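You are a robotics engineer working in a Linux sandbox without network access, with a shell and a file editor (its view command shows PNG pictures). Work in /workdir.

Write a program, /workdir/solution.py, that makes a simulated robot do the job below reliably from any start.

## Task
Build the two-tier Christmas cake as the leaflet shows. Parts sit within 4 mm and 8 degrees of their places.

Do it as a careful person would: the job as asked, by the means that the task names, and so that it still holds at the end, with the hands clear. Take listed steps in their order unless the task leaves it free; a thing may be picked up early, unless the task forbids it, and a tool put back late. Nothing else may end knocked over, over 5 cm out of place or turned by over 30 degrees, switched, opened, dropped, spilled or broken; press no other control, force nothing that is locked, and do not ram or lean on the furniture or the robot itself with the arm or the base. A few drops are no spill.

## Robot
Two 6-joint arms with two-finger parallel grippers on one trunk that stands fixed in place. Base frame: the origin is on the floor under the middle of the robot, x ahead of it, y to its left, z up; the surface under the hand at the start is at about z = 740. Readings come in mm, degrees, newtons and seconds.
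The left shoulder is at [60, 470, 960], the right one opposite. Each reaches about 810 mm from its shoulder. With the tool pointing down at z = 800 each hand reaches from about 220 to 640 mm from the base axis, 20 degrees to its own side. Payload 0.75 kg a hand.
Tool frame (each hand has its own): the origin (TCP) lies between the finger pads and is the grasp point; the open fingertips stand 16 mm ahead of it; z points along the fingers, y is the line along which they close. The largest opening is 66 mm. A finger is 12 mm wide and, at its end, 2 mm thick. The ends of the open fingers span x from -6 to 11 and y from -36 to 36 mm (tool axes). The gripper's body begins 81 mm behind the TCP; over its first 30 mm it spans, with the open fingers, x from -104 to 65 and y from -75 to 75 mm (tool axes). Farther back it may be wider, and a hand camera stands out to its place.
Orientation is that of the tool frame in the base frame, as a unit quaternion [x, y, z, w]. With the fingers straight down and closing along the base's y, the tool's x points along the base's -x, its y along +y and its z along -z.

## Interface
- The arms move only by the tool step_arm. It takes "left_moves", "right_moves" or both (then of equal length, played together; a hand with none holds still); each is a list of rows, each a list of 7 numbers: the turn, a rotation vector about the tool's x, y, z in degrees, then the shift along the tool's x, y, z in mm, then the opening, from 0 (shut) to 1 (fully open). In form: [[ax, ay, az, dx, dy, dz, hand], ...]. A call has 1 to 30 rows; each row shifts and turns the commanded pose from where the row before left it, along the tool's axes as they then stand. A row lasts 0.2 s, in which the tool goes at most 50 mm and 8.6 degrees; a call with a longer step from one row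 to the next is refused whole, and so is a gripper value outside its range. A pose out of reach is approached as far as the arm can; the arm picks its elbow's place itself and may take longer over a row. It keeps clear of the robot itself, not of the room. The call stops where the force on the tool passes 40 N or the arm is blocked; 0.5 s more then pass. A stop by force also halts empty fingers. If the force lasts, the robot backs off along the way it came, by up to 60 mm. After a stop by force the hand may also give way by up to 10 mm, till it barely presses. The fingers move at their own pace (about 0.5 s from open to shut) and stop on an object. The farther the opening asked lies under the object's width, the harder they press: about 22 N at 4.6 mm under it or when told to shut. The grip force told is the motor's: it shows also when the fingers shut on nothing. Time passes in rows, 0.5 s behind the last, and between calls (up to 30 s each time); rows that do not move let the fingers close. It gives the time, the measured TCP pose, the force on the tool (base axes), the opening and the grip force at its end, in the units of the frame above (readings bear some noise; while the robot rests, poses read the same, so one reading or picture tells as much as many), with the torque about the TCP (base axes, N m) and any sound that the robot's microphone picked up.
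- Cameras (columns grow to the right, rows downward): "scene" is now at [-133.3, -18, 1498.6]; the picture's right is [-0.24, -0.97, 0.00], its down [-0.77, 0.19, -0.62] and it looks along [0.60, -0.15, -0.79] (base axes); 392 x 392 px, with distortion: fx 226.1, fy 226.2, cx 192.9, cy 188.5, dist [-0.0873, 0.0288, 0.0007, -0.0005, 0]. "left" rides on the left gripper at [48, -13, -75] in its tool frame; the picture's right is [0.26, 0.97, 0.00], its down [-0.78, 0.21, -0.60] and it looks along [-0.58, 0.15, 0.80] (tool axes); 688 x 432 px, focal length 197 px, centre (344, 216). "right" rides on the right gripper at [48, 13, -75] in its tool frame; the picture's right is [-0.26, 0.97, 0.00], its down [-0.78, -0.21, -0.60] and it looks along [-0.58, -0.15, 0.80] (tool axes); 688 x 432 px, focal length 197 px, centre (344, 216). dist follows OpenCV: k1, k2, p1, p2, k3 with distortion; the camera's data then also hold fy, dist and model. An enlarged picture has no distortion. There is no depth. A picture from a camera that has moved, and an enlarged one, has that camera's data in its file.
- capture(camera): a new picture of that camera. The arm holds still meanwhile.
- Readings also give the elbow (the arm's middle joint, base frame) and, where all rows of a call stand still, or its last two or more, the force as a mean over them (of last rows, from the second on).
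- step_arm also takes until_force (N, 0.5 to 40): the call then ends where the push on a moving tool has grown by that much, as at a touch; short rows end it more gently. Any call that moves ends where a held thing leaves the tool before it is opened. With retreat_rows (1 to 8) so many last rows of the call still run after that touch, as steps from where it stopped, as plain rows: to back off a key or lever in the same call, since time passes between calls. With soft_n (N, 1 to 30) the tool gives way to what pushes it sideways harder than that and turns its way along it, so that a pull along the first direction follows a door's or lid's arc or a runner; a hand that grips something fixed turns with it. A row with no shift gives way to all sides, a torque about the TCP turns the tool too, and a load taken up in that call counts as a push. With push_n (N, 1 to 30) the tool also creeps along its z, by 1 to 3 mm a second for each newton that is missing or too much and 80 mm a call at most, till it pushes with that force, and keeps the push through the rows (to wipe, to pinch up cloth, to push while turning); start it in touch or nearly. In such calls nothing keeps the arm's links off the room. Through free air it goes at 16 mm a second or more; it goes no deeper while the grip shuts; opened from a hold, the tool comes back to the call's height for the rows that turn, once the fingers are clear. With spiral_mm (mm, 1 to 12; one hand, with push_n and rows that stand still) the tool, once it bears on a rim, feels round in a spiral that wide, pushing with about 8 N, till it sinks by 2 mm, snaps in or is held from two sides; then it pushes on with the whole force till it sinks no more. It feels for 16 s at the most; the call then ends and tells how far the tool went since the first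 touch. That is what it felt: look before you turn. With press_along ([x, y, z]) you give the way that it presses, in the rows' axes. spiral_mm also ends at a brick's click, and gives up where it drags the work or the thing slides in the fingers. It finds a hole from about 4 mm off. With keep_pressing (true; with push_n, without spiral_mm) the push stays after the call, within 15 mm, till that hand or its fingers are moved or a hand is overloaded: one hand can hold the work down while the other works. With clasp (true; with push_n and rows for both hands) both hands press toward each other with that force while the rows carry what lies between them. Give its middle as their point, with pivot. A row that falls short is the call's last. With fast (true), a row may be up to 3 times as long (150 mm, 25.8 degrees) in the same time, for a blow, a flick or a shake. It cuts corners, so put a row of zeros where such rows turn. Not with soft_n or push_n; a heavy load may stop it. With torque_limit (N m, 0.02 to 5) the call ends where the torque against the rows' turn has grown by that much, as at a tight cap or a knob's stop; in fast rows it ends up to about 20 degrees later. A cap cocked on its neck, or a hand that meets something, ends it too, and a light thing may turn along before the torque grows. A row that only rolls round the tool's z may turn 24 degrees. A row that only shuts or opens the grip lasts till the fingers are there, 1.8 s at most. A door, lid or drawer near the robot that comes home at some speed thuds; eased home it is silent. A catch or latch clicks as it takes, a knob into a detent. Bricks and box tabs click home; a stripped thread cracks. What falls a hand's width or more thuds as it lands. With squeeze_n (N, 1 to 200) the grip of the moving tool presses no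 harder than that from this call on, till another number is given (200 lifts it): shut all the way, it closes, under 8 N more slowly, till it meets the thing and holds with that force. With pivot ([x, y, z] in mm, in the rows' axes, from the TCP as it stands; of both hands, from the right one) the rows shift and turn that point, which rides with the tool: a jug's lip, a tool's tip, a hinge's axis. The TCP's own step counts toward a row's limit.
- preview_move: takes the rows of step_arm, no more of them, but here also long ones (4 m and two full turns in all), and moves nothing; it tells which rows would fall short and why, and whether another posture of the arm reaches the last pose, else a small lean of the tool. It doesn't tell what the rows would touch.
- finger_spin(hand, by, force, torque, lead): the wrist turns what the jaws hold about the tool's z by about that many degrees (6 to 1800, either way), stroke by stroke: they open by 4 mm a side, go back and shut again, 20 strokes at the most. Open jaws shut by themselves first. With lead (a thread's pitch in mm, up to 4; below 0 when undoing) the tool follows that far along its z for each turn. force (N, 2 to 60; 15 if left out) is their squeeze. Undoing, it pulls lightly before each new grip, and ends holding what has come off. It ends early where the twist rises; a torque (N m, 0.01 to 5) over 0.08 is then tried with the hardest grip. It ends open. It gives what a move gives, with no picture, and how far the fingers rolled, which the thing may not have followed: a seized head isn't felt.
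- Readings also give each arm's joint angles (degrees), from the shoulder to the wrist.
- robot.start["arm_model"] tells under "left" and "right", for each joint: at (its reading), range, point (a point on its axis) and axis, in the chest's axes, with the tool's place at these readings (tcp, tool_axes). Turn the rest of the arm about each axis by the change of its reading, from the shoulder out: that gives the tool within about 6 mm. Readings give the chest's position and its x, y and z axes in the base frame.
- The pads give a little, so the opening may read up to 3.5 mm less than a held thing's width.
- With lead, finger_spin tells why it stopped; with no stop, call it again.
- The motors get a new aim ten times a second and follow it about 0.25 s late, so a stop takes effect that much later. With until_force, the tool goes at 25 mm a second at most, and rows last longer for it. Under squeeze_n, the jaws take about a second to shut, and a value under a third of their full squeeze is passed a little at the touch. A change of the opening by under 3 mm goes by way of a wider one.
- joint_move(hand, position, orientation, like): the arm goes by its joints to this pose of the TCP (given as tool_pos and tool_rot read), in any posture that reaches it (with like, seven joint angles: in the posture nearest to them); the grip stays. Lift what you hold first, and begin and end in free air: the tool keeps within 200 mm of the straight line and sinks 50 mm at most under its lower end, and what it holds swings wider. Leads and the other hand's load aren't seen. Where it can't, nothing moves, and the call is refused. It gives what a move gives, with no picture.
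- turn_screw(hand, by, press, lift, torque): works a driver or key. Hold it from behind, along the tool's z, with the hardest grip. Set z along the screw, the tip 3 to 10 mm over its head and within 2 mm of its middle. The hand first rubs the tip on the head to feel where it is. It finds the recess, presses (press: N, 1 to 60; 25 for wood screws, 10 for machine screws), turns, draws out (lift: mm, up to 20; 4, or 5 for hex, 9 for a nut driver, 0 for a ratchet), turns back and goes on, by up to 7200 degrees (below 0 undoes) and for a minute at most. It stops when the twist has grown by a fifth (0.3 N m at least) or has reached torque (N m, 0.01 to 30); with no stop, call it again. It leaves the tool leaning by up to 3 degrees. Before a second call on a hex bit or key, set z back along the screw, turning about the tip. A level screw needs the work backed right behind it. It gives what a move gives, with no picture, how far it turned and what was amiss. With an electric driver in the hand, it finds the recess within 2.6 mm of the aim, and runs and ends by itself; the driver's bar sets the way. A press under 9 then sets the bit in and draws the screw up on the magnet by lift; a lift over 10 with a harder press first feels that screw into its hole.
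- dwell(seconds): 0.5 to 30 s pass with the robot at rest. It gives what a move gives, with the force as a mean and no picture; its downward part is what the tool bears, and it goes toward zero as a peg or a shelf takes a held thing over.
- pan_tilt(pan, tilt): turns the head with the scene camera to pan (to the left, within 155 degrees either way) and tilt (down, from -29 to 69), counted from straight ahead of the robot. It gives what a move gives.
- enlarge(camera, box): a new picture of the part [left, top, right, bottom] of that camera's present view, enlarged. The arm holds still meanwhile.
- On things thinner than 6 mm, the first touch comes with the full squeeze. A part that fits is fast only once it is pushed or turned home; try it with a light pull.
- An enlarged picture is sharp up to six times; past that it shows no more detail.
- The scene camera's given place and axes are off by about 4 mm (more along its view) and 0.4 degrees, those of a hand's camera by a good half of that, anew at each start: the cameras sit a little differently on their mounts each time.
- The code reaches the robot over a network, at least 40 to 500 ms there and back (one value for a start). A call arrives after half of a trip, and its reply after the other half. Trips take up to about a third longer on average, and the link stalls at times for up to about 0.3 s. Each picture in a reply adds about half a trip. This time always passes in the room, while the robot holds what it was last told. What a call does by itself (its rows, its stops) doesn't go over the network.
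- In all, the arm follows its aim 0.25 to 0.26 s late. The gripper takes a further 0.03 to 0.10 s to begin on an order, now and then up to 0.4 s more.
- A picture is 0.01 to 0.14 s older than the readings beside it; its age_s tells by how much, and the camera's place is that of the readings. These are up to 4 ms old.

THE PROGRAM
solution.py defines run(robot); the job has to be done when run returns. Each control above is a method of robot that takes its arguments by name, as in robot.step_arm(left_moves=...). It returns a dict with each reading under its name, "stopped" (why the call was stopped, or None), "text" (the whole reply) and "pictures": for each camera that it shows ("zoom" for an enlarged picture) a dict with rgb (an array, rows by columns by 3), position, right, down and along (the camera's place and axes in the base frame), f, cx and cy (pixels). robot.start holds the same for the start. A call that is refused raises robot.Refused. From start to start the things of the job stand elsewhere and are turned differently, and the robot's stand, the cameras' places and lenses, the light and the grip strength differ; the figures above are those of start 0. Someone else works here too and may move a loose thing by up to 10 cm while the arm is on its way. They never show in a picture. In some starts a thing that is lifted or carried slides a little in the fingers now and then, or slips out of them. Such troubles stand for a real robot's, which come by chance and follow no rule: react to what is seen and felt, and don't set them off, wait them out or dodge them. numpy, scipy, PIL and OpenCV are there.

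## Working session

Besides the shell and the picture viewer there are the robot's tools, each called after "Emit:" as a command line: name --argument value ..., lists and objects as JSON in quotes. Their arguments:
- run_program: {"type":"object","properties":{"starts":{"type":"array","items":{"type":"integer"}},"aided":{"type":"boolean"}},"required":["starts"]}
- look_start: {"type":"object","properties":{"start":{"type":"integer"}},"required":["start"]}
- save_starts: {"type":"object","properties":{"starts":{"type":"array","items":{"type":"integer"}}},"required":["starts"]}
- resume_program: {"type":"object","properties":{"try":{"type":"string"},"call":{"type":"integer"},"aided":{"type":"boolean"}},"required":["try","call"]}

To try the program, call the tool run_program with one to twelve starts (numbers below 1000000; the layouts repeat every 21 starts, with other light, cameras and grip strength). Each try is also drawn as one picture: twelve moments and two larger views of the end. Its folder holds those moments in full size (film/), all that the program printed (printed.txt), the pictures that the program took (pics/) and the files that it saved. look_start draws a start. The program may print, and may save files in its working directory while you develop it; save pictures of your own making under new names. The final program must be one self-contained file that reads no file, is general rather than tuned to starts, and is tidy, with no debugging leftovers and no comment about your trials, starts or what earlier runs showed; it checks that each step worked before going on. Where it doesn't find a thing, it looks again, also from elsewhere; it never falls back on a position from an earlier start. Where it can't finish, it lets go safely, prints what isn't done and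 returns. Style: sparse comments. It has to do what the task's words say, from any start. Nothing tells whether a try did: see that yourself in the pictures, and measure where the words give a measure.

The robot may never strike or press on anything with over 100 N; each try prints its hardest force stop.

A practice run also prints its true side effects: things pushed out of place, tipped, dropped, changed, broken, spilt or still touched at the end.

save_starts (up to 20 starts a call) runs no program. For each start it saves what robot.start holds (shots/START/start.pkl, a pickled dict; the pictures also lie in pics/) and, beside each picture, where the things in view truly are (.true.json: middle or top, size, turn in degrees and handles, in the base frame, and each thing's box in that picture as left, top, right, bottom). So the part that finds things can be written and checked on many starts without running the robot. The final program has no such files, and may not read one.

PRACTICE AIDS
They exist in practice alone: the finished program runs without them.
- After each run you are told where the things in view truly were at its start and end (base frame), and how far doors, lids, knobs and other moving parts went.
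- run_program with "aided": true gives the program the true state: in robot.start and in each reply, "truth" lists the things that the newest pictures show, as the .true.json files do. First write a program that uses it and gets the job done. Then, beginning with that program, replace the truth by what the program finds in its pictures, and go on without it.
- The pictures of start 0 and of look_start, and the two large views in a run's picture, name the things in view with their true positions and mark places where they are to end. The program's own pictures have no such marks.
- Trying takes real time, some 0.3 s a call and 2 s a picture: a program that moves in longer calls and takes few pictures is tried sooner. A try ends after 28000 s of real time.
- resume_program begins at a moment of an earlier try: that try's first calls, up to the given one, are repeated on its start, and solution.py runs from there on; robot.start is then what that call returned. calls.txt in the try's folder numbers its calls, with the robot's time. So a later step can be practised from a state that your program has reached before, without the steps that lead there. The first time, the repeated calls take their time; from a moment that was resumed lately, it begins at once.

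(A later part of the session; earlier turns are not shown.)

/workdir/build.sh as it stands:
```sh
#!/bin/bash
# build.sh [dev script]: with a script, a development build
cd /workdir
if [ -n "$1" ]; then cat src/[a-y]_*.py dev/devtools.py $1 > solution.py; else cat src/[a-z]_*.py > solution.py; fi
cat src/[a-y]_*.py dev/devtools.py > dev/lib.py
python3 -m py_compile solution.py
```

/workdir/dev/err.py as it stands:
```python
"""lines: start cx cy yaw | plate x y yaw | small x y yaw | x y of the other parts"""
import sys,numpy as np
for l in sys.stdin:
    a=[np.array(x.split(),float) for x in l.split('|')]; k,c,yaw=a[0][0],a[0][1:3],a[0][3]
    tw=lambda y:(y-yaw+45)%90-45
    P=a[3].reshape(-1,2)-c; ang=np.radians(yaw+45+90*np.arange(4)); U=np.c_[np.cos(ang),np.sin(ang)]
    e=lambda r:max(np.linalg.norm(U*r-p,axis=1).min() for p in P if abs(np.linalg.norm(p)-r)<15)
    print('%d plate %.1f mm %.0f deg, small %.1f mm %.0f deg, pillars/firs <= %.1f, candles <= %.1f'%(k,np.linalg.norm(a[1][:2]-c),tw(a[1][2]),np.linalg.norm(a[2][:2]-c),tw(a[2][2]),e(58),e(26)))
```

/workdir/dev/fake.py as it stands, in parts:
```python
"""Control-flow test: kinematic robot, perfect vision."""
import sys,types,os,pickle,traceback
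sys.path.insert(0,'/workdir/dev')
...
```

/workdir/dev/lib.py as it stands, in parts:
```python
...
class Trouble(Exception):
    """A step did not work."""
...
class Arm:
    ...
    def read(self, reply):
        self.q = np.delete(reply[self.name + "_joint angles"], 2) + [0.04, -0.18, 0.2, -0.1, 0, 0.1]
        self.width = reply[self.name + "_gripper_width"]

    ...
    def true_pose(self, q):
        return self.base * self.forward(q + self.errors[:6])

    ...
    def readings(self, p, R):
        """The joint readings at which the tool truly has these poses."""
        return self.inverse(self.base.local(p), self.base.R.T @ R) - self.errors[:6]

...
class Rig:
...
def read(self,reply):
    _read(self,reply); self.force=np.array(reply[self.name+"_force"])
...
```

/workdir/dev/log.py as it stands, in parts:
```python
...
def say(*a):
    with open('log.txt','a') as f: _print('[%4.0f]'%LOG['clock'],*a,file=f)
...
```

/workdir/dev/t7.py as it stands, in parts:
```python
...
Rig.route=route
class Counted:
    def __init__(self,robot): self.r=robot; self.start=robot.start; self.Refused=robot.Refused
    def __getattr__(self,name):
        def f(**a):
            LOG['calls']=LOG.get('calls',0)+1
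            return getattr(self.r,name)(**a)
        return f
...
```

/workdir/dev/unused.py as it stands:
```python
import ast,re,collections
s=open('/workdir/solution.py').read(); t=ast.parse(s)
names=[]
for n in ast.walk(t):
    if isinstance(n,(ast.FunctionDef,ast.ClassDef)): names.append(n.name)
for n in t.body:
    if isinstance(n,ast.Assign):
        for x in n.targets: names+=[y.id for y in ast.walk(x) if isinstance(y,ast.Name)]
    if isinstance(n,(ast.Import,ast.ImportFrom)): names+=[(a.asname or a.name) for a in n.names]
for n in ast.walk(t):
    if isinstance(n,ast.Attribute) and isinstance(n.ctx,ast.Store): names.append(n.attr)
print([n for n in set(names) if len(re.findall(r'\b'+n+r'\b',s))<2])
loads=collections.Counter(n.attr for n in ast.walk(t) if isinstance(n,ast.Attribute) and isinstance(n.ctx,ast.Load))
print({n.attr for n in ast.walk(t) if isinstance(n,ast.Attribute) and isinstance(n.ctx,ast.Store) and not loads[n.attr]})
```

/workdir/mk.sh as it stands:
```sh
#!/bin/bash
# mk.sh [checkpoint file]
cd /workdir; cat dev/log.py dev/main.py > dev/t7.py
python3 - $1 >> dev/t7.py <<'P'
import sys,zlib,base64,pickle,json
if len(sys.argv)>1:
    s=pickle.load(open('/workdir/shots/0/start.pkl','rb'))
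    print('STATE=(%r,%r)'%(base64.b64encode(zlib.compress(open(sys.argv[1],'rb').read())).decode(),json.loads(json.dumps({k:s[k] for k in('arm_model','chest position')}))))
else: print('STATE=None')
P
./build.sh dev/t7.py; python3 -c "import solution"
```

View /workdir/runs/030_start106/film.png

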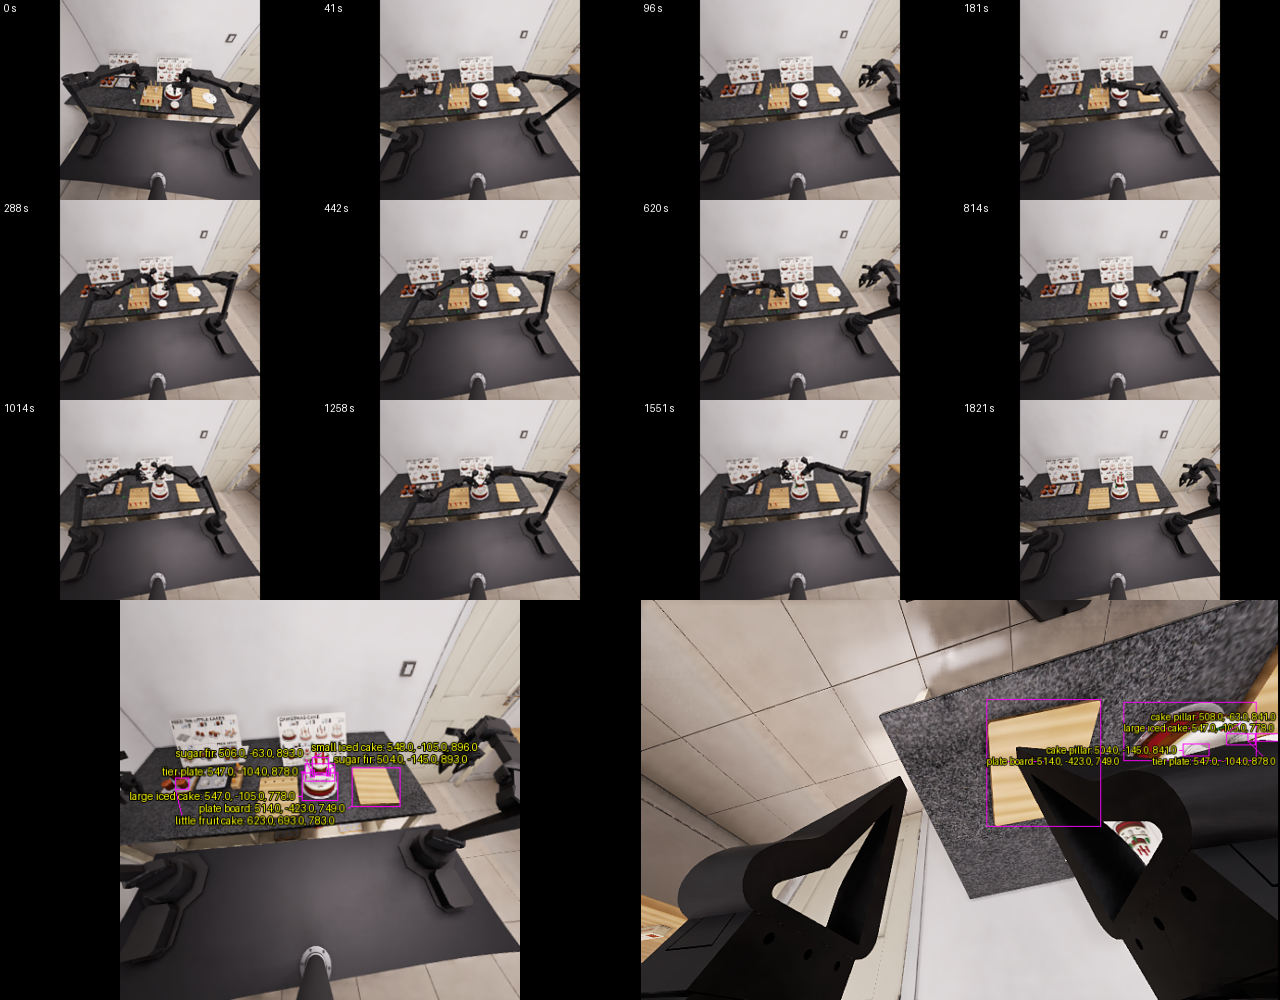

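```bash
cd /workdir; ./build.sh; python dev/unused.py; python -m pyflakes solution.py 2>/dev/null; cp solution.py final_v2.py; wc -l solution.py; grep -n "#" solution.py | grep -v "# ------" | cut -c1-170; grep -nE "open\(|pickle|truth|dump|say\(" solution.py; awk 'length>135' solution.py | wc -l
```

```text
['__mul__']
set()
1930 solution.py
192:# Joint offsets, base shift, base tilt, camera shift, camera turn: how far each may be off.
600:STAND = 178.0, 848.0  # The arms keep out of the robot's own stand: below this x and z.
602:# How a loose part may rest: its tilt, the height of its foot over the ground, the heights at which its colour shows.
676:        self.misses, self.phantoms = [], []  # Tool poses that failed; parts that a closer look did not bear out.
1175:# The point of the fingers, its height on the part, the part's width there, the leans from its axis, a cost.
1204:        self.squeeze = 200 if shape is not FIR else 2 if self.height > 16 else 6  # A hard grip presses a cone out.
1220:        # Wider than the jaws open, it is wedged where the fingers part toward their roots.
1684:        depth, slides = drop - 1.0, guided and part.shape is PILLAR  # It goes the last of the way by its own weight.
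3
```

Emit:
run_program --starts '[112,113,114,115,116,117,118,119,120,121,122,123]'

```text
start 112: the program ran to its end; ended at 2040 s after 1072 calls; force stops 0; side effects: none; picture: runs/031_start112/film.png
truly, at the start (base frame, mm): large iced cake middle [531.0, -282.0, 778.0], turned -88.0 degrees; cake dowel middle [550.0, 58.0, 807.0], turned -90.0 degrees; cake pillar middle [359.0, 110.0, 765.0], turned 53.0 degrees; sugar fir middle [439.0, -46.0, 780.0], turned 138.0 degrees; cake candle middle [338.0, 58.0, 776.0], turned -90.0 degrees; cake dowel middle [550.0, 6.0, 807.0], turned -90.0 degrees; cake pillar middle [284.0, -156.0, 765.0], turned 39.0 degrees; sugar fir middle [319.0, 155.0, 762.0], turned -7.0 degrees; cake candle middle [338.0, 6.0, 776.0], turned -90.0 degrees; cake dowel middle [550.0, -46.0, 807.0], turned -90.0 degrees; cake pillar middle [542.0, 105.0, 765.0], turned 172.0 degrees; sugar fir middle [611.0, 24.0, 762.0], turned 13.0 degrees; cake candle middle [340.0, -44.0, 776.0], turned -90.0 degrees; cake dowel middle [550.0, -98.0, 807.0], turned -90.0 degrees; cake pillar middle [466.0, 133.0, 752.0], turned -8.0 degrees; sugar fir middle [374.0, -60.0, 780.0], turned -90.0 degrees
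truly, at the end (base frame, mm): large iced cake middle [531.0, -282.0, 778.0], turned -88.0 degrees; sugar fir middle [572.0, -240.0, 893.0], turned 15.0 degrees; cake candle middle [550.0, -301.0, 936.0], turned -22.0 degrees; cake pillar middle [571.0, -240.0, 841.0], turned 177.0 degrees; sugar fir middle [490.0, -241.0, 893.0], turned -121.0 degrees; cake candle middle [514.0, -264.0, 936.0], turned -122.0 degrees; cake pillar middle [489.0, -242.0, 841.0], turned 60.0 degrees; sugar fir middle [492.0, -324.0, 893.0], turned 31.0 degrees; cake candle middle [550.0, -264.0, 936.0], turned 173.0 degrees; cake pillar middle [491.0, -324.0, 841.0], turned -161.0 degrees; cake candle middle [514.0, -300.0, 936.0], turned -116.0 degrees; tier plate middle [531.0, -282.0, 878.0], turned -89.0 degrees; small iced cake middle [532.0, -282.0, 896.0], turned 180.0 degrees; plate board middle [473.0, -533.0, 749.0], turned -96.0 degrees; little fruit cake middle [573.0, 543.0, 783.0], turned -13.0 degrees; little fruit cake middle [573.0, 627.0, 783.0], turned -90.0 degrees
trying again: the right arm cannot reach a place
trying again: the right arm stopped: stopped in row 6 (right hand): the held thing left the tool; the commanded pose is now the measured one
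the cake is built

start 113: the program ran to its end; ended at 1646 s after 1201 calls; force stops 0; side effects: none; picture: runs/031_start113/film.png
truly, at the start (base frame, mm): large iced cake middle [563.0, -217.0, 778.0], turned -95.0 degrees; cake dowel middle [600.0, 108.0, 807.0], turned -90.0 degrees; cake pillar middle [342.0, 180.0, 765.0], turned 12.0 degrees; sugar fir middle [317.0, -132.0, 762.0], turned 124.0 degrees; cake candle middle [388.0, 108.0, 776.0], turned -90.0 degrees; cake dowel middle [600.0, 56.0, 807.0], turned -90.0 degrees; cake pillar middle [660.0, 85.0, 765.0], turned 65.0 degrees; sugar fir middle [601.0, 165.0, 762.0], turned -24.0 degrees; cake candle middle [388.0, 56.0, 776.0], turned -90.0 degrees; cake dowel middle [600.0, 4.0, 807.0], turned -90.0 degrees; cake pillar middle [311.0, -48.0, 765.0], turned 154.0 degrees; sugar fir middle [472.0, 107.0, 780.0], turned -138.0 degrees; cake candle middle [390.0, 6.0, 776.0], turned -90.0 degrees; cake dowel middle [600.0, -48.0, 807.0], turned -90.0 degrees; cake pillar middle [328.0, 64.0, 765.0], turned 107.0 degrees; sugar fir middle [651.0, 171.0, 762.0], turned 146.0 degrees
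truly, at the end (base frame, mm): large iced cake middle [563.0, -217.0, 778.0], turned -95.0 degrees; cake pillar middle [526.0, -173.0, 841.0], turned -111.0 degrees; sugar fir middle [609.0, -180.0, 893.0], turned 14.0 degrees; cake candle middle [543.0, -233.0, 936.0], turned -65.0 degrees; cake pillar middle [518.0, -255.0, 841.0], turned -34.0 degrees; sugar fir middle [526.0, -173.0, 893.0], turned -32.0 degrees; cake candle middle [580.0, -237.0, 936.0], turned -50.0 degrees; sugar fir middle [602.0, -263.0, 893.0], turned -99.0 degrees; cake candle middle [548.0, -197.0, 936.0], turned -128.0 degrees; sugar fir middle [518.0, -255.0, 893.0], turned -165.0 degrees; cake candle middle [584.0, -201.0, 936.0], turned -71.0 degrees; tier plate middle [563.0, -218.0, 878.0], turned 85.0 degrees; small iced cake middle [564.0, -217.0, 896.0], turned 83.0 degrees; plate board middle [483.0, -476.0, 749.0], turned -97.0 degrees; little fruit cake middle [623.0, 593.0, 783.0], turned -13.0 degrees; little fruit cake middle [623.0, 677.0, 783.0], turned -90.0 degrees
the cake is built

start 114: the program ran to its end; ended at 1630 s after 1113 calls; force stops 0; side effects: none; picture: runs/031_start114/film.png
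truly, at the start (base frame, mm): large iced cake middle [525.0, -154.0, 778.0], turned -89.0 degrees; cake dowel middle [550.0, 158.0, 807.0], turned -90.0 degrees; cake pillar middle [351.0, -82.0, 765.0], turned -85.0 degrees; sugar fir middle [279.0, 24.0, 762.0], turned -38.0 degrees; cake candle middle [338.0, 158.0, 776.0], turned -90.0 degrees; cake dowel middle [550.0, 106.0, 807.0], turned -90.0 degrees; cake pillar middle [392.0, 116.0, 783.0], turned -2.0 degrees; sugar fir middle [431.0, 57.0, 780.0], turned -127.0 degrees; cake candle middle [338.0, 106.0, 776.0], turned -90.0 degrees; cake dowel middle [550.0, 54.0, 807.0], turned -90.0 degrees; cake pillar middle [401.0, 253.0, 765.0], turned 51.0 degrees; sugar fir middle [526.0, 216.0, 762.0], turned -120.0 degrees; cake candle middle [340.0, 56.0, 776.0], turned -90.0 degrees; cake dowel middle [550.0, 2.0, 807.0], turned -90.0 degrees; cake pillar middle [452.0, 211.0, 765.0], turned -32.0 degrees; sugar fir middle [278.0, 195.0, 762.0], turned -96.0 degrees
truly, at the end (base frame, mm): large iced cake middle [525.0, -154.0, 778.0], turned -89.0 degrees; cake candle middle [506.0, -172.0, 936.0], turned -122.0 degrees; sugar fir middle [566.0, -195.0, 893.0], turned -99.0 degrees; cake candle middle [505.0, -136.0, 936.0], turned -144.0 degrees; cake pillar middle [483.0, -114.0, 841.0], turned 107.0 degrees; sugar fir middle [481.0, -113.0, 893.0], turned -122.0 degrees; cake candle middle [542.0, -135.0, 936.0], turned -133.0 degrees; cake pillar middle [486.0, -196.0, 841.0], turned 164.0 degrees; sugar fir middle [486.0, -197.0, 893.0], turned -89.0 degrees; cake candle middle [543.0, -172.0, 936.0], turned -64.0 degrees; tier plate middle [524.0, -155.0, 878.0], turned -178.0 degrees;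 small iced cake middle [524.0, -154.0, 896.0], turned 2.0 degrees; plate board middle [453.0, -440.0, 749.0], turned -106.0 degrees; little fruit cake middle [573.0, 643.0, 783.0], turned -13.0 degrees; little fruit cake middle [573.0, 727.0, 783.0], turned -90.0 degrees
the cake is built

start 115: the program ran to its end; ended at 1857 s after 1372 calls; force stops 0; side effects: none; picture: runs/031_start115/film.png
truly, at the start (base frame, mm): large iced cake middle [565.0, -67.0, 778.0], turned -88.0 degrees; cake dowel middle [600.0, 258.0, 807.0], turned -90.0 degrees; cake pillar middle [535.0, 144.0, 783.0], turned -174.0 degrees; sugar fir middle [311.0, 280.0, 762.0], turned 65.0 degrees; cake candle middle [388.0, 258.0, 776.0], turned -90.0 degrees; cake dowel middle [600.0, 206.0, 807.0], turned -90.0 degrees; cake pillar middle [630.0, 337.0, 765.0], turned 46.0 degrees; sugar fir middle [428.0, 173.0, 780.0], turned -123.0 degrees; cake candle middle [388.0, 206.0, 776.0], turned -90.0 degrees; cake dowel middle [600.0, 154.0, 807.0], turned -90.0 degrees; cake pillar middle [344.0, 30.0, 765.0], turned 116.0 degrees; sugar fir middle [540.0, 325.0, 762.0], turned 174.0 degrees; cake candle middle [390.0, 156.0, 776.0], turned -90.0 degrees; cake dowel middle [600.0, 102.0, 807.0], turned -90.0 degrees; cake pillar middle [678.0, 141.0, 765.0], turned -77.0 degrees; sugar fir middle [317.0, 221.0, 762.0], turned -11.0 degrees
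truly, at the end (base frame, mm): large iced cake middle [565.0, -67.0, 778.0], turned -88.0 degrees; sugar fir middle [524.0, -111.0, 893.0], turned 17.0 degrees; cake candle middle [545.0, -50.0, 936.0], turned 37.0 degrees; cake pillar middle [522.0, -27.0, 841.0], turned -36.0 degrees; sugar fir middle [603.0, -24.0, 893.0], turned -85.0 degrees; cake candle middle [546.0, -86.0, 936.0], turned -39.0 degrees; sugar fir middle [522.0, -26.0, 893.0], turned 44.0 degrees; cake candle middle [584.0, -85.0, 936.0], turned -162.0 degrees; cake pillar middle [525.0, -110.0, 841.0], turned -59.0 degrees; sugar fir middle [606.0, -107.0, 893.0], turned 14.0 degrees; cake candle middle [581.0, -49.0, 936.0], turned 168.0 degrees; tier plate middle [563.0, -67.0, 878.0], turned -178.0 degrees; small iced cake middle [564.0, -67.0, 896.0], turned -88.0 degrees; plate board middle [494.0, -332.0, 749.0], turned -84.0 degrees; little fruit cake middle [623.0, 743.0, 783.0], turned -13.0 degrees
trying again: the dowel did not stay where it was put
the cake is built

start 116: the program ran to its end; ended at 1729 s after 1278 calls; force stops 0; side effects: none; picture: runs/031_start116/film.png
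truly, at the start (base frame, mm): large iced cake middle [509.0, -175.0, 778.0], turned -87.0 degrees; cake dowel middle [550.0, 158.0, 807.0], turned -90.0 degrees; cake pillar middle [410.0, 235.0, 765.0], turned 8.0 degrees; sugar fir middle [460.0, 245.0, 762.0], turned 141.0 degrees; cake candle middle [338.0, 158.0, 776.0], turned -90.0 degrees; cake dowel middle [550.0, 106.0, 807.0], turned -90.0 degrees; cake pillar middle [613.0, 218.0, 765.0], turned 114.0 degrees; sugar fir middle [250.0, 170.0, 748.0], turned 125.0 degrees; cake candle middle [338.0, 106.0, 776.0], turned -90.0 degrees; cake dowel middle [550.0, 54.0, 807.0], turned -90.0 degrees; cake pillar middle [448.0, 60.0, 783.0], turned -177.0 degrees; sugar fir middle [279.0, -14.0, 762.0], turned -135.0 degrees; cake candle middle [340.0, 56.0, 776.0], turned -90.0 degrees; cake dowel middle [550.0, 2.0, 807.0], turned -90.0 degrees; cake pillar middle [612.0, 68.0, 765.0], turned 129.0 degrees; sugar fir middle [468.0, 137.0, 780.0], turned 54.0 degrees
truly, at the end (base frame, mm): large iced cake middle [509.0, -175.0, 778.0], turned -87.0 degrees; cake pillar middle [467.0, -136.0, 841.0], turned 28.0 degrees; sugar fir middle [468.0, -137.0, 893.0], turned 174.0 degrees; cake candle middle [493.0, -194.0, 936.0], turned -68.0 degrees; cake pillar middle [552.0, -213.0, 841.0], turned -158.0 degrees; sugar fir middle [471.0, -218.0, 893.0], turned -39.0 degrees; cake candle middle [492.0, -157.0, 936.0], turned -144.0 degrees; sugar fir middle [549.0, -132.0, 893.0], turned 113.0 degrees; cake candle middle [530.0, -191.0, 936.0], turned -123.0 degrees; cake pillar middle [470.0, -218.0, 841.0], turned -146.0 degrees; sugar fir middle [553.0, -213.0, 893.0], turned 97.0 degrees; cake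 candle middle [529.0, -155.0, 936.0], turned -143.0 degrees; tier plate middle [511.0, -174.0, 878.0], turned -177.0 degrees; small iced cake middle [511.0, -174.0, 896.0], turned 92.0 degrees; plate board middle [412.0, -430.0, 749.0], turned -88.0 degrees; little fruit cake middle [573.0, 643.0, 783.0], turned -13.0 degrees
the cake is built

start 117: the program ran to its end; ended at 2169 s after 1201 calls; force stops 0; side effects: none; picture: runs/031_start117/film.png
truly, at the start (base frame, mm): large iced cake middle [505.0, -164.0, 778.0], turned -85.0 degrees; cake dowel middle [550.0, 158.0, 807.0], turned -90.0 degrees; cake pillar middle [634.0, 75.0, 765.0], turned 91.0 degrees; sugar fir middle [308.0, -80.0, 748.0], turned -7.0 degrees; cake candle middle [338.0, 158.0, 776.0], turned -90.0 degrees; cake dowel middle [550.0, 106.0, 807.0], turned -90.0 degrees; cake pillar middle [275.0, 129.0, 765.0], turned -118.0 degrees; sugar fir middle [606.0, 234.0, 762.0], turned 21.0 degrees; cake candle middle [338.0, 106.0, 776.0], turned -90.0 degrees; cake dowel middle [550.0, 54.0, 807.0], turned -90.0 degrees; cake pillar middle [392.0, 86.0, 783.0], turned 83.0 degrees; sugar fir middle [289.0, 230.0, 762.0], turned -88.0 degrees; cake candle middle [340.0, 56.0, 776.0], turned -90.0 degrees; cake dowel middle [550.0, 2.0, 807.0], turned -90.0 degrees; cake pillar middle [404.0, -3.0, 783.0], turned 23.0 degrees; sugar fir middle [350.0, -83.0, 762.0], turned -3.0 degrees
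truly, at the end (base frame, mm): large iced cake middle [505.0, -164.0, 778.0], turned -85.0 degrees; cake pillar middle [461.0, -126.0, 841.0], turned 84.0 degrees; sugar fir middle [550.0, -202.0, 893.0], turned -134.0 degrees; cake candle middle [487.0, -182.0, 936.0], turned -119.0 degrees; cake pillar middle [468.0, -207.0, 841.0], turned -107.0 degrees; sugar fir middle [468.0, -207.0, 893.0], turned 50.0 degrees; cake candle middle [486.0, -146.0, 936.0], turned -143.0 degrees; cake pillar middle [543.0, -119.0, 841.0], turned 155.0 degrees; sugar fir middle [461.0, -125.0, 893.0], turned 2.0 degrees; cake candle middle [522.0, -144.0, 936.0], turned -173.0 degrees; sugar fir middle [543.0, -120.0, 893.0], turned -105.0 degrees; cake candle middle [524.0, -180.0, 936.0], turned -63.0 degrees; tier plate middle [506.0, -163.0, 878.0], turned 95.0 degrees; small iced cake middle [505.0, -163.0, 896.0], turned -87.0 degrees; plate board middle [429.0, -424.0, 749.0], turned -91.0 degrees; little fruit cake middle [573.0, 643.0, 783.0], turned -13.0 degrees
trying again: the right arm stopped: stopped in row 7 (right hand): the held thing left the tool; the commanded pose is now the measured one
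the cake is built

start 118: the program ran to its end; ended at 1982 s after 1381 calls; force stops 0; side effects: none; picture: runs/031_start118/film.png
truly, at the start (base frame, mm): large iced cake middle [541.0, -180.0, 778.0], turned -89.0 degrees; cake dowel middle [600.0, 158.0, 807.0], turned -90.0 degrees; cake pillar middle [406.0, 211.0, 765.0], turned -157.0 degrees; sugar fir middle [658.0, 31.0, 762.0], turned 4.0 degrees; cake candle middle [388.0, 158.0, 776.0], turned -90.0 degrees; cake dowel middle [600.0, 106.0, 807.0], turned -90.0 degrees; cake pillar middle [313.0, -31.0, 751.0], turned -87.0 degrees; sugar fir middle [466.0, 236.0, 762.0], turned 169.0 degrees; cake candle middle [388.0, 106.0, 776.0], turned -90.0 degrees; cake dowel middle [600.0, 54.0, 807.0], turned -90.0 degrees; cake pillar middle [648.0, 217.0, 752.0], turned -35.0 degrees; sugar fir middle [612.0, 256.0, 762.0], turned -103.0 degrees; cake candle middle [390.0, 56.0, 776.0], turned -90.0 degrees; cake dowel middle [600.0, 2.0, 807.0], turned -90.0 degrees; cake pillar middle [392.0, -264.0, 765.0], turned -173.0 degrees; sugar fir middle [558.0, 90.0, 780.0], turned -74.0 degrees
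truly, at the end (base frame, mm): large iced cake middle [541.0, -180.0, 778.0], turned -89.0 degrees; cake pillar middle [498.0, -140.0, 841.0], turned -53.0 degrees; sugar fir middle [503.0, -223.0, 893.0], turned 60.0 degrees; cake candle middle [523.0, -198.0, 936.0], turned -133.0 degrees; sugar fir middle [581.0, -138.0, 893.0], turned 92.0 degrees; cake candle middle [523.0, -161.0, 936.0], turned -154.0 degrees; cake pillar middle [501.0, -223.0, 841.0], turned -47.0 degrees; sugar fir middle [585.0, -220.0, 893.0], turned -48.0 degrees; cake candle middle [559.0, -162.0, 936.0], turned 166.0 degrees; sugar fir middle [498.0, -140.0, 893.0], turned -126.0 degrees; cake candle middle [560.0, -199.0, 936.0], turned -44.0 degrees; tier plate middle [542.0, -181.0, 878.0], turned 2.0 degrees; small iced cake middle [541.0, -180.0, 896.0], turned -179.0 degrees; plate board middle [508.0, -448.0, 749.0], turned -75.0 degrees; little fruit cake middle [623.0, 643.0, 783.0], turned -13.0 degrees; little fruit cake middle [623.0, 727.0, 783.0], turned -90.0 degrees
trying again: the right arm stopped: right hand out of reach, approached as far as the arm can
the cake is built

start 119: the program ran to its end; ended at 1668 s after 1135 calls; force stops 0; side effects: none; picture: runs/031_start119/film.png
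truly, at the start (base frame, mm): large iced cake middle [557.0, -274.0, 778.0], turned -94.0 degrees; cake dowel middle [600.0, 58.0, 807.0], turned -90.0 degrees; cake pillar middle [348.0, -171.0, 765.0], turned -78.0 degrees; sugar fir middle [672.0, 67.0, 762.0], turned -90.0 degrees; cake candle middle [388.0, 58.0, 776.0], turned -90.0 degrees; cake dowel middle [600.0, 6.0, 807.0], turned -90.0 degrees; cake pillar middle [502.0, 146.0, 765.0], turned -108.0 degrees; sugar fir middle [554.0, 56.0, 780.0], turned 64.0 degrees; cake candle middle [388.0, 6.0, 776.0], turned -90.0 degrees; cake dowel middle [600.0, -46.0, 807.0], turned -90.0 degrees; cake pillar middle [399.0, 108.0, 765.0], turned 127.0 degrees; sugar fir middle [448.0, -6.0, 780.0], turned -54.0 degrees; cake candle middle [390.0, -44.0, 776.0], turned -90.0 degrees; cake dowel middle [600.0, -98.0, 807.0], turned -90.0 degrees; cake pillar middle [314.0, 10.0, 765.0], turned 147.0 degrees; sugar fir middle [353.0, 146.0, 762.0], turned -170.0 degrees
truly, at the end (base frame, mm): large iced cake middle [557.0, -274.0, 778.0], turned -94.0 degrees; sugar fir middle [515.0, -312.0, 893.0], turned 132.0 degrees; cake candle middle [542.0, -254.0, 936.0], turned -50.0 degrees; cake pillar middle [513.0, -313.0, 841.0], turned 148.0 degrees; sugar fir middle [520.0, -229.0, 893.0], turned -26.0 degrees; cake candle middle [575.0, -294.0, 936.0], turned -40.0 degrees; cake pillar middle [520.0, -231.0, 841.0], turned 177.0 degrees; sugar fir middle [602.0, -236.0, 893.0], turned -17.0 degrees; cake candle middle [537.0, -290.0, 936.0], turned -127.0 degrees; cake pillar middle [595.0, -319.0, 841.0], turned 139.0 degrees; sugar fir middle [595.0, -318.0, 893.0], turned -98.0 degrees; cake candle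 middle [578.0, -257.0, 936.0], turned -51.0 degrees; tier plate middle [558.0, -274.0, 878.0], turned 176.0 degrees; small iced cake middle [558.0, -274.0, 896.0], turned 84.0 degrees; plate board middle [502.0, -541.0, 749.0], turned -81.0 degrees; little fruit cake middle [623.0, 627.0, 783.0], turned -90.0 degrees
trying again: a fir is not where it was
the cake is built

start 120: the program ran to its end; ended at 1633 s after 990 calls; force stops 0; side effects: none; picture: runs/031_start120/film.png
truly, at the start (base frame, mm): large iced cake middle [516.0, -112.0, 778.0], turned -83.0 degrees; cake dowel middle [550.0, 208.0, 807.0], turned -90.0 degrees; cake pillar middle [321.0, 280.0, 765.0], turned -102.0 degrees; sugar fir middle [259.0, 147.0, 748.0], turned -38.0 degrees; cake candle middle [338.0, 208.0, 776.0], turned -90.0 degrees; cake dowel middle [550.0, 156.0, 807.0], turned -90.0 degrees; cake pillar middle [428.0, 206.0, 783.0], turned -114.0 degrees; sugar fir middle [460.0, 263.0, 762.0], turned -3.0 degrees; cake candle middle [338.0, 156.0, 776.0], turned -90.0 degrees; cake dowel middle [550.0, 104.0, 807.0], turned -90.0 degrees; cake pillar middle [384.0, 122.0, 783.0], turned 47.0 degrees; sugar fir middle [293.0, -45.0, 762.0], turned 149.0 degrees; cake candle middle [340.0, 106.0, 776.0], turned -90.0 degrees; cake dowel middle [550.0, 52.0, 807.0], turned -90.0 degrees; cake pillar middle [480.0, 52.0, 783.0], turned -90.0 degrees; sugar fir middle [514.0, 170.0, 780.0], turned -98.0 degrees
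truly, at the end (base frame, mm): large iced cake middle [516.0, -112.0, 778.0], turned -83.0 degrees; cake pillar middle [481.0, -158.0, 841.0], turned -180.0 degrees; sugar fir middle [259.0, 147.0, 748.0], turned -38.0 degrees; cake candle middle [338.0, 208.0, 776.0], turned -90.0 degrees; cake pillar middle [470.0, -76.0, 841.0], turned -5.0 degrees; sugar fir middle [460.0, 263.0, 762.0], turned -3.0 degrees; cake pillar middle [562.0, -147.0, 841.0], turned 28.0 degrees; sugar fir middle [293.0, -45.0, 762.0], turned 149.0 degrees; cake candle middle [341.0, 106.0, 776.0], turned -90.0 degrees; sugar fir middle [514.0, 170.0, 780.0], turned -98.0 degrees; tier plate middle [519.0, -111.0, 896.0], turned -172.0 degrees; small iced cake middle [323.0, -138.0, 765.0], turned 19.0 degrees; plate board middle [472.0, -398.0, 749.0], turned -82.0 degrees; little fruit cake middle [573.0, 693.0, 783.0], turned -13.0 degrees; apple juice pipette middle [548.0, 380.0, 777.0], turned -90.0 degrees; little fruit cake middle [573.0, 777.0, 783.0], turned -90.0 degrees
trying again: the left arm cannot reach a place
trying again: no way to bring the dowel to its place
trying again: no way to bring the dowel to its place
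trying again: a pillar is not where it was
trying again: the right arm cannot reach a place
trying again: no free way for the right arm
trying again: no free way for the right arm
trying again: a tier plate is not where it was
trying again: a tier plate is not where it was
trying again: a tier plate is not where it was
trying again: a tier plate is not where it was
trying again: a tier plate is not where it was
trying again: a tier plate is not where it was
stopping: a tier plate could not be put in its place
not in place: 1 tier plate, 1 small cake, 4 candle, 4 fir

start 121: the program ran to its end; ended at 2072 s after 1200 calls; force stops 0; side effects: none; picture: runs/031_start121/film.png
truly, at the start (base frame, mm): large iced cake middle [530.0, -167.0, 778.0], turned -90.0 degrees; cake dowel middle [572.0, 152.0, 807.0], turned -91.0 degrees; cake pillar middle [653.0, 67.0, 752.0], turned -101.0 degrees; sugar fir middle [659.0, 145.0, 748.0], turned 54.0 degrees; cake candle middle [361.0, 154.0, 776.0], turned -90.0 degrees; cake dowel middle [572.0, 100.0, 807.0], turned -91.0 degrees; cake pillar middle [434.0, 23.0, 783.0], turned -91.0 degrees; sugar fir middle [360.0, 219.0, 762.0], turned -171.0 degrees; cake candle middle [360.0, 102.0, 776.0], turned -90.0 degrees; cake dowel middle [571.0, 48.0, 807.0], turned -91.0 degrees; cake pillar middle [314.0, 219.0, 765.0], turned -89.0 degrees; sugar fir middle [259.0, -5.0, 748.0], turned 85.0 degrees; cake candle middle [362.0, 52.0, 776.0], turned -91.0 degrees; cake dowel middle [571.0, -4.0, 807.0], turned -91.0 degrees; cake pillar middle [631.0, 191.0, 765.0], turned 126.0 degrees; sugar fir middle [350.0, -96.0, 762.0], turned -27.0 degrees
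truly, at the end (base frame, mm): large iced cake middle [530.0, -167.0, 778.0], turned -90.0 degrees; cake pillar middle [490.0, -208.0, 841.0], turned 59.0 degrees; sugar fir middle [489.0, -207.0, 893.0], turned -150.0 degrees; cake candle middle [513.0, -185.0, 936.0], turned -122.0 degrees; sugar fir middle [573.0, -208.0, 893.0], turned -102.0 degrees; cake candle middle [512.0, -149.0, 936.0], turned -47.0 degrees; cake pillar middle [489.0, -127.0, 841.0], turned 36.0 degrees; sugar fir middle [490.0, -127.0, 893.0], turned -105.0 degrees; cake candle middle [549.0, -148.0, 936.0], turned -145.0 degrees; cake pillar middle [572.0, -207.0, 841.0], turned 101.0 degrees; sugar fir middle [572.0, -126.0, 893.0], turned -153.0 degrees; cake candle middle [550.0, -184.0, 936.0], turned -44.0 degrees; tier plate middle [530.0, -167.0, 878.0], turned -89.0 degrees; small iced cake middle [531.0, -167.0, 896.0], turned -178.0 degrees; little fruit cake middle [573.0, 643.0, 783.0], turned -13.0 degrees; plate board middle [470.0, -412.0, 749.0], turned -93.0 degrees
trying again: the right arm cannot reach a place
the cake is built

start 122: the program ran to its end; ended at 1819 s after 1112 calls; force stops 0; side effects: none; picture: runs/031_start122/film.png
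truly, at the start (base frame, mm): large iced cake middle [501.0, -162.0, 778.0], turned -95.0 degrees; cake dowel middle [550.0, 158.0, 807.0], turned -90.0 degrees; cake pillar middle [517.0, 232.0, 752.0], turned 166.0 degrees; sugar fir middle [366.0, 225.0, 762.0], turned 51.0 degrees; cake candle middle [338.0, 158.0, 776.0], turned -90.0 degrees; cake dowel middle [550.0, 106.0, 807.0], turned -90.0 degrees; cake pillar middle [615.0, 132.0, 765.0], turned -45.0 degrees; sugar fir middle [281.0, 105.0, 762.0], turned -9.0 degrees; cake candle middle [338.0, 106.0, 776.0], turned -90.0 degrees; cake dowel middle [550.0, 54.0, 807.0], turned -90.0 degrees; cake pillar middle [282.0, 25.0, 765.0], turned 140.0 degrees; sugar fir middle [584.0, 10.0, 780.0], turned 49.0 degrees; cake candle middle [340.0, 56.0, 776.0], turned -90.0 degrees; cake dowel middle [550.0, 2.0, 807.0], turned -90.0 degrees; cake pillar middle [483.0, 152.0, 783.0], turned 128.0 degrees; sugar fir middle [397.0, 100.0, 780.0], turned 89.0 degrees
truly, at the end (base frame, mm): large iced cake middle [501.0, -162.0, 778.0], turned -95.0 degrees; cake pillar middle [455.0, -199.0, 841.0], turned -112.0 degrees; sugar fir middle [454.0, -198.0, 893.0], turned 158.0 degrees; cake candle middle [480.0, -176.0, 936.0], turned -68.0 degrees; cake pillar middle [464.0, -118.0, 841.0], turned -104.0 degrees; cake candle middle [483.0, -141.0, 936.0], turned -71.0 degrees; sugar fir middle [463.0, -117.0, 893.0], turned 30.0 degrees; cake candle middle [516.0, -180.0, 936.0], turned -141.0 degrees; sugar fir middle [537.0, -206.0, 893.0], turned 147.0 degrees; cake candle middle [520.0, -144.0, 936.0], turned -90.0 degrees; tier plate middle [499.0, -161.0, 878.0], turned -6.0 degrees; small iced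 cake middle [499.0, -160.0, 896.0], turned -96.0 degrees; plate board middle [423.0, -433.0, 749.0], turned -81.0 degrees; little fruit cake middle [573.0, 643.0, 783.0], turned -13.0 degrees; little fruit cake middle [573.0, 727.0, 783.0], turned -90.0 degrees
the cake is built

start 123: the program ran to its end; ended at 1653 s after 1210 calls; force stops 0; side effects: none; picture: runs/031_start123/film.png
truly, at the start (base frame, mm): large iced cake middle [570.0, -231.0, 778.0], turned -89.0 degrees; cake dowel middle [600.0, 108.0, 807.0], turned -90.0 degrees; cake pillar middle [333.0, 77.0, 765.0], turned -118.0 degrees; sugar fir middle [341.0, -120.0, 762.0], turned 132.0 degrees; cake candle middle [388.0, 108.0, 776.0], turned -90.0 degrees; cake dowel middle [600.0, 56.0, 807.0], turned -90.0 degrees; cake pillar middle [623.0, 167.0, 765.0], turned 29.0 degrees; sugar fir middle [393.0, 171.0, 762.0], turned 5.0 degrees; cake candle middle [388.0, 56.0, 776.0], turned -90.0 degrees; cake dowel middle [600.0, 4.0, 807.0], turned -90.0 degrees; cake pillar middle [558.0, 198.0, 765.0], turned 63.0 degrees; sugar fir middle [567.0, 9.0, 780.0], turned -161.0 degrees; cake candle middle [390.0, 6.0, 776.0], turned -90.0 degrees; cake dowel middle [600.0, -48.0, 807.0], turned -90.0 degrees; cake pillar middle [313.0, -13.0, 765.0], turned -146.0 degrees; sugar fir middle [448.0, 121.0, 780.0], turned 7.0 degrees
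truly, at the end (base frame, mm): large iced cake middle [570.0, -231.0, 778.0], turned -89.0 degrees; cake pillar middle [613.0, -271.0, 841.0], turned -170.0 degrees; sugar fir middle [610.0, -190.0, 893.0], turned 87.0 degrees; cake candle middle [552.0, -249.0, 936.0], turned -64.0 degrees; cake pillar middle [530.0, -273.0, 841.0], turned 120.0 degrees; sugar fir middle [528.0, -273.0, 893.0], turned -175.0 degrees; cake candle middle [588.0, -249.0, 936.0], turned -85.0 degrees; cake pillar middle [529.0, -190.0, 841.0], turned 105.0 degrees; sugar fir middle [612.0, -271.0, 893.0], turned -105.0 degrees; cake candle middle [588.0, -211.0, 936.0], turned -176.0 degrees; sugar fir middle [529.0, -191.0, 893.0], turned -116.0 degrees; cake candle middle [550.0, -212.0, 936.0], turned -154.0 degrees; tier plate middle [569.0, -231.0, 878.0], turned -89.0 degrees; small iced cake middle [569.0, -230.0, 896.0], turned 0.0 degrees; plate board middle [519.0, -534.0, 749.0], turned -110.0 degrees; little fruit cake middle [623.0, 593.0, 783.0], turned -13.0 degrees
the cake is built
```

```bash
cd /workdir; python dev/err.py <<'E'
112 531 -282 -88|531 -282 -89|532 -282 180|572 -240 550 -301 571 -240 490 -241 514 -264 489 -242 492 -324 550 -264 491 -324 514 -300
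113 563 -217 -95|563 -218 85|564 -217 83|526 -173 609 -180 543 -233 518 -255 580 -237 602 -263 548 -197 584 -201
114 525 -154 -89|524 -155 -178|524 -154 2|506 -172 566 -195 505 -136 483 -114 481 -113 542 -135 486 -196 486 -197 543 -172
115 565 -67 -88|563 -67 -178|564 -67 -88|524 -111 545 -50 522 -27 603 -24 546 -86 522 -26 584 -85 525 -110 606 -107 581 -49
116 509 -175 -87|511 -174 -177|511 -174 92|467 -136 468 -137 493 -194 552 -213 471 -218 492 -157 549 -132 530 -191 470 -218 553 -213 529 -155
117 505 -164 -85|506 -163 95|505 -163 -87|461 -126 550 -202 487 -182 468 -207 486 -146 543 -119 461 -125 522 -144 543 -120 524 -180
118 541 -180 -89|542 -181 2|541 -180 -179|498 -140 503 -223 523 -198 581 -138 523 -161 501 -223 585 -220 559 -162 560 -199
119 557 -274 -94|558 -274 176|558 -274 84|515 -312 542 -254 513 -313 520 -229 575 -294 520 -231 602 -236 537 -290 595 -319 595 -318 578 -257
121 530 -167 -90|530 -167 -89|531 -167 -178|490 -208 489 -207 513 -185 573 -208 512 -149 489 -127 490 -127 549 -148 572 -207 572 -126 550 -184
122 501 -162 -95|499 -161 -6|499 -160 -96|455 -199 454 -198 480 -176 464 -118 483 -141 463 -117 516 -180 537 -206 520 -144
123 570 -231 -89|569 -231 -89|569 -230 0|613 -271 610 -190 552 -249 530 -273 528 -273 588 -249 529 -190 612 -271 588 -211 529 -191 550 -212
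E
ls runs/031_start120/film; awk '{t=$2; if (t-p>9) print p" -> "$0; p=t}' runs/031_start120/calls.txt | tail -42 | tr '\n' ';'; grep -h "cannot reach\|no free way\|no way to" runs/02[5-7]_*/log.txt runs/030*/log.txt | cut -c8- | sort | uniq -c; grep -l "cannot reach" runs/0{25,26,27,30}_*/log.txt
```

```text
112 plate 0.0 mm -1 deg, small 1.0 mm -2 deg, pillars/firs <= 2.0, candles <= 2.0
113 plate 1.0 mm 0 deg, small 1.0 mm -2 deg, pillars/firs <= 2.3, candles <= 1.7
114 plate 1.4 mm 1 deg, small 1.0 mm 1 deg, pillars/firs <= 2.4, candles <= 1.3
115 plate 2.0 mm 0 deg, small 1.0 mm 0 deg, pillars/firs <= 2.1, candles <= 2.0
116 plate 2.2 mm 0 deg, small 2.2 mm -1 deg, pillars/firs <= 2.3, candles <= 2.7
117 plate 1.4 mm 0 deg, small 1.0 mm -2 deg, pillars/firs <= 1.8, candles <= 2.3
118 plate 1.4 mm 1 deg, small 0.0 mm 0 deg, pillars/firs <= 2.6, candles <= 1.2
119 plate 1.0 mm 0 deg, small 1.0 mm -2 deg, pillars/firs <= 1.8, candles <= 2.1
121 plate 0.0 mm 1 deg, small 1.0 mm 2 deg, pillars/firs <= 2.0, candles <= 2.1
122 plate 2.2 mm -1 deg, small 2.8 mm -1 deg, pillars/firs <= 2.9, candles <= 2.9
123 plate 1.0 mm 0 deg, small 1.4 mm -1 deg, pillars/firs <= 1.7, candles <= 1.6
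00_0s.png
01_32s.png
02_77s.png
03_154s.png
04_220s.png
05_344s.png
06_492s.png
07_689s.png
08_906s.png
09_1126s.png
10_1405s.png
11_1633s.png
88.9 -> 61 105.3 s step_arm;219.8 -> 160 255.4 s step_arm;334.1 -> 220 343.6 s step_arm;620.1 -> 452 629.2 s step_arm;737.4 -> 536 748.9 s step_arm;766.3 -> 553 775.8 s step_arm;990.7 -> 722 1002.5 s step_arm;1072.5 -> 766 1107.9 s step_arm;1169.4 -> 809 1204.8 s step_arm;1267.3 -> 852 1302.7 s step_arm;1369.3 -> 895 1404.7 s step_arm;1474.4 -> 939 1509.8 s step_arm;1572.7 -> 982 1608.1 s step_arm;      9 trying again: no free way for the right arm
      4 trying again: the left arm cannot reach a place
      1 trying again: the right arm cannot reach a place
runs/025_start41/log.txt
runs/026_start30/log.txt
runs/026_start42/log.txt
runs/026_start43/log.txt
runs/027_start49/log.txt
```

View /workdir/runs/031_start120/film.png

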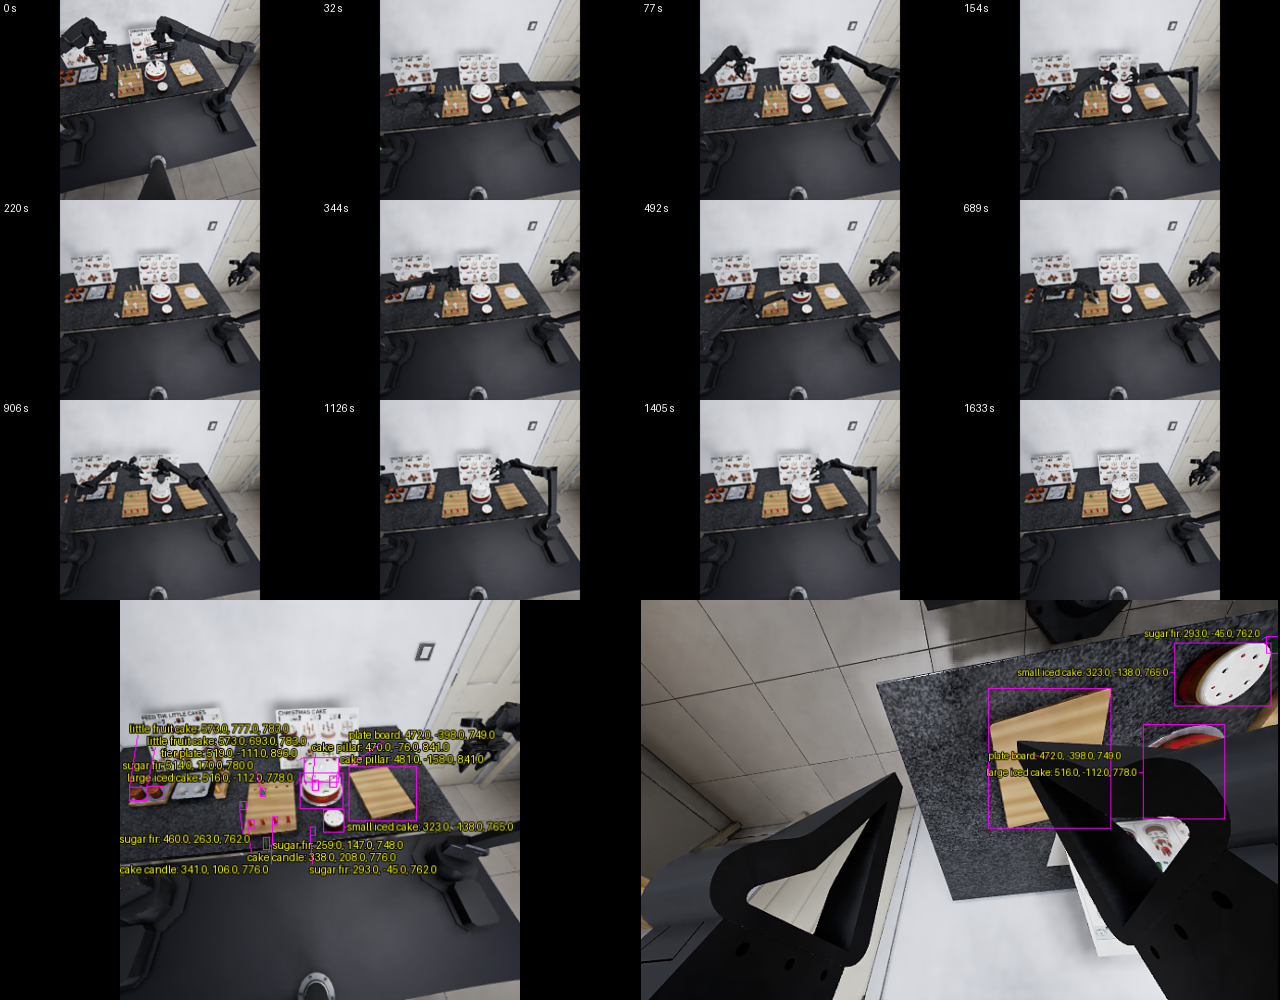

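```bash
cd /workdir; python - <<'E'
s=open('dev/log.py').read()
if 'traceback' not in s:
    s=s.replace("class Counted:","""import traceback
_ti=Trouble.__init__
def ti(self,*a):
    _ti(self,*a); say('TROUBLE',a,'<'.join(f.name for f in traceback.extract_stack()[-2:-8:-1]))
Trouble.__init__=ti
_line=Rig.line
def line(self,arm,a,goal,speed,ease=False):
    r=_line(self,arm,a,goal,speed,ease)
    if r is None and traceback.extract_stack()[-2].name in('glide','rise'): say('  NOLINE',arm.name,a.round(1),'->',arm.readings(goal.p,goal.R).round(1),(goal.p-arm.true_pose(a).p).round(1))
    return r
Rig.line=line
_go=Rig.go
def go(self,arm,goal):
    if isinstance(goal,Pose): say('  go',arm.name,arm.q.round(),'->',arm.readings(goal.p,goal.R).round(1))
    return _go(self,arm,goal)
Rig.go=go
class Counted:""")
    open('dev/log.py','w').write(s)
E
./mk.sh; for k in 025_start41 026_start30 026_start42 026_start43 027_start49; do echo == $k; grep -B7 "cannot reach" runs/$k/log.txt | grep -v " st [0-9]" | cut -c1-150 | sed 's/  */ /g' | tail -5; done
```

```text
== 025_start41
[1221] glide left miss [-0.5 1.9 -5. ] force [-0.9 1.9 -2.3] q2 25 q4 55
[1221] fit 547 fir (held) [ 476.5 -114.3 873.4] d [-0. 0.2 0.6] rot [-1.4 -1.1 -0. ] tilt 1.6 met [0.82 0.81 nan]
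[1221] trying again: the left arm cannot reach a place
== 026_start30
[1179] fit 538 fir (held) [ 481. -113. 881.1] d [-0.3 0.3 -0.8] rot [-1.2 -1.3 0. ] tilt 1.4 met [0.85 0.87 nan]
[1179] fit 539 dowel [ 482.9 -113.6 756.4] d [ 0. -0.1 0. ] rot [0. 0. 0.] tilt 0.1 met [nan nan nan]
[1179] trying again: the left arm cannot reach a place
== 026_start42
[ 449] glide left miss [-0.2 0.2 -0.4] force [-0.3 2.6 0.1] q2 33 q4 30
[ 449] fit 166 dowel (held) [ 439.4 -200.6 806.3] d [ 0.7 -0. 0.1] rot [-0.1 -0.3 -0. ] tilt 0.3 met [0.95 0.9 nan]
[ 449] trying again: the left arm cannot reach a place
== 026_start43
[ 819] glide left miss [ 0.4 1.6 -7.4] force [-2.3 5.1 -1. ] q2 28 q4 34
[ 819] fit 358 pillar (held) [ 502.4 -148.1 867.1] d [ 0.6 -0.6 0.5] rot [-0.5 0.3 -0. ] tilt 0.8 met [0.67 0.79 0.66]
[ 819] trying again: the left arm cannot reach a place
== 027_start49
[1101] fit 582 fir [603.8 27.4 740.1] d [0.2 1.9 0. ] rot [0. 0. 0.] tilt 0.1 met [0.9 nan]
[1102] glide right miss [ 0.7 -2.1 1.9] force [ 3. 4.9 -2.3] q2 57 q4 19
[1104] glide right miss [ 0.7 -2.4 1.7] force [ 0.6 0. -0.3] q2 57 q4 19
[1105] set_grip right 28 -> 29.0
[1106] trying again: the right arm cannot reach a place
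```

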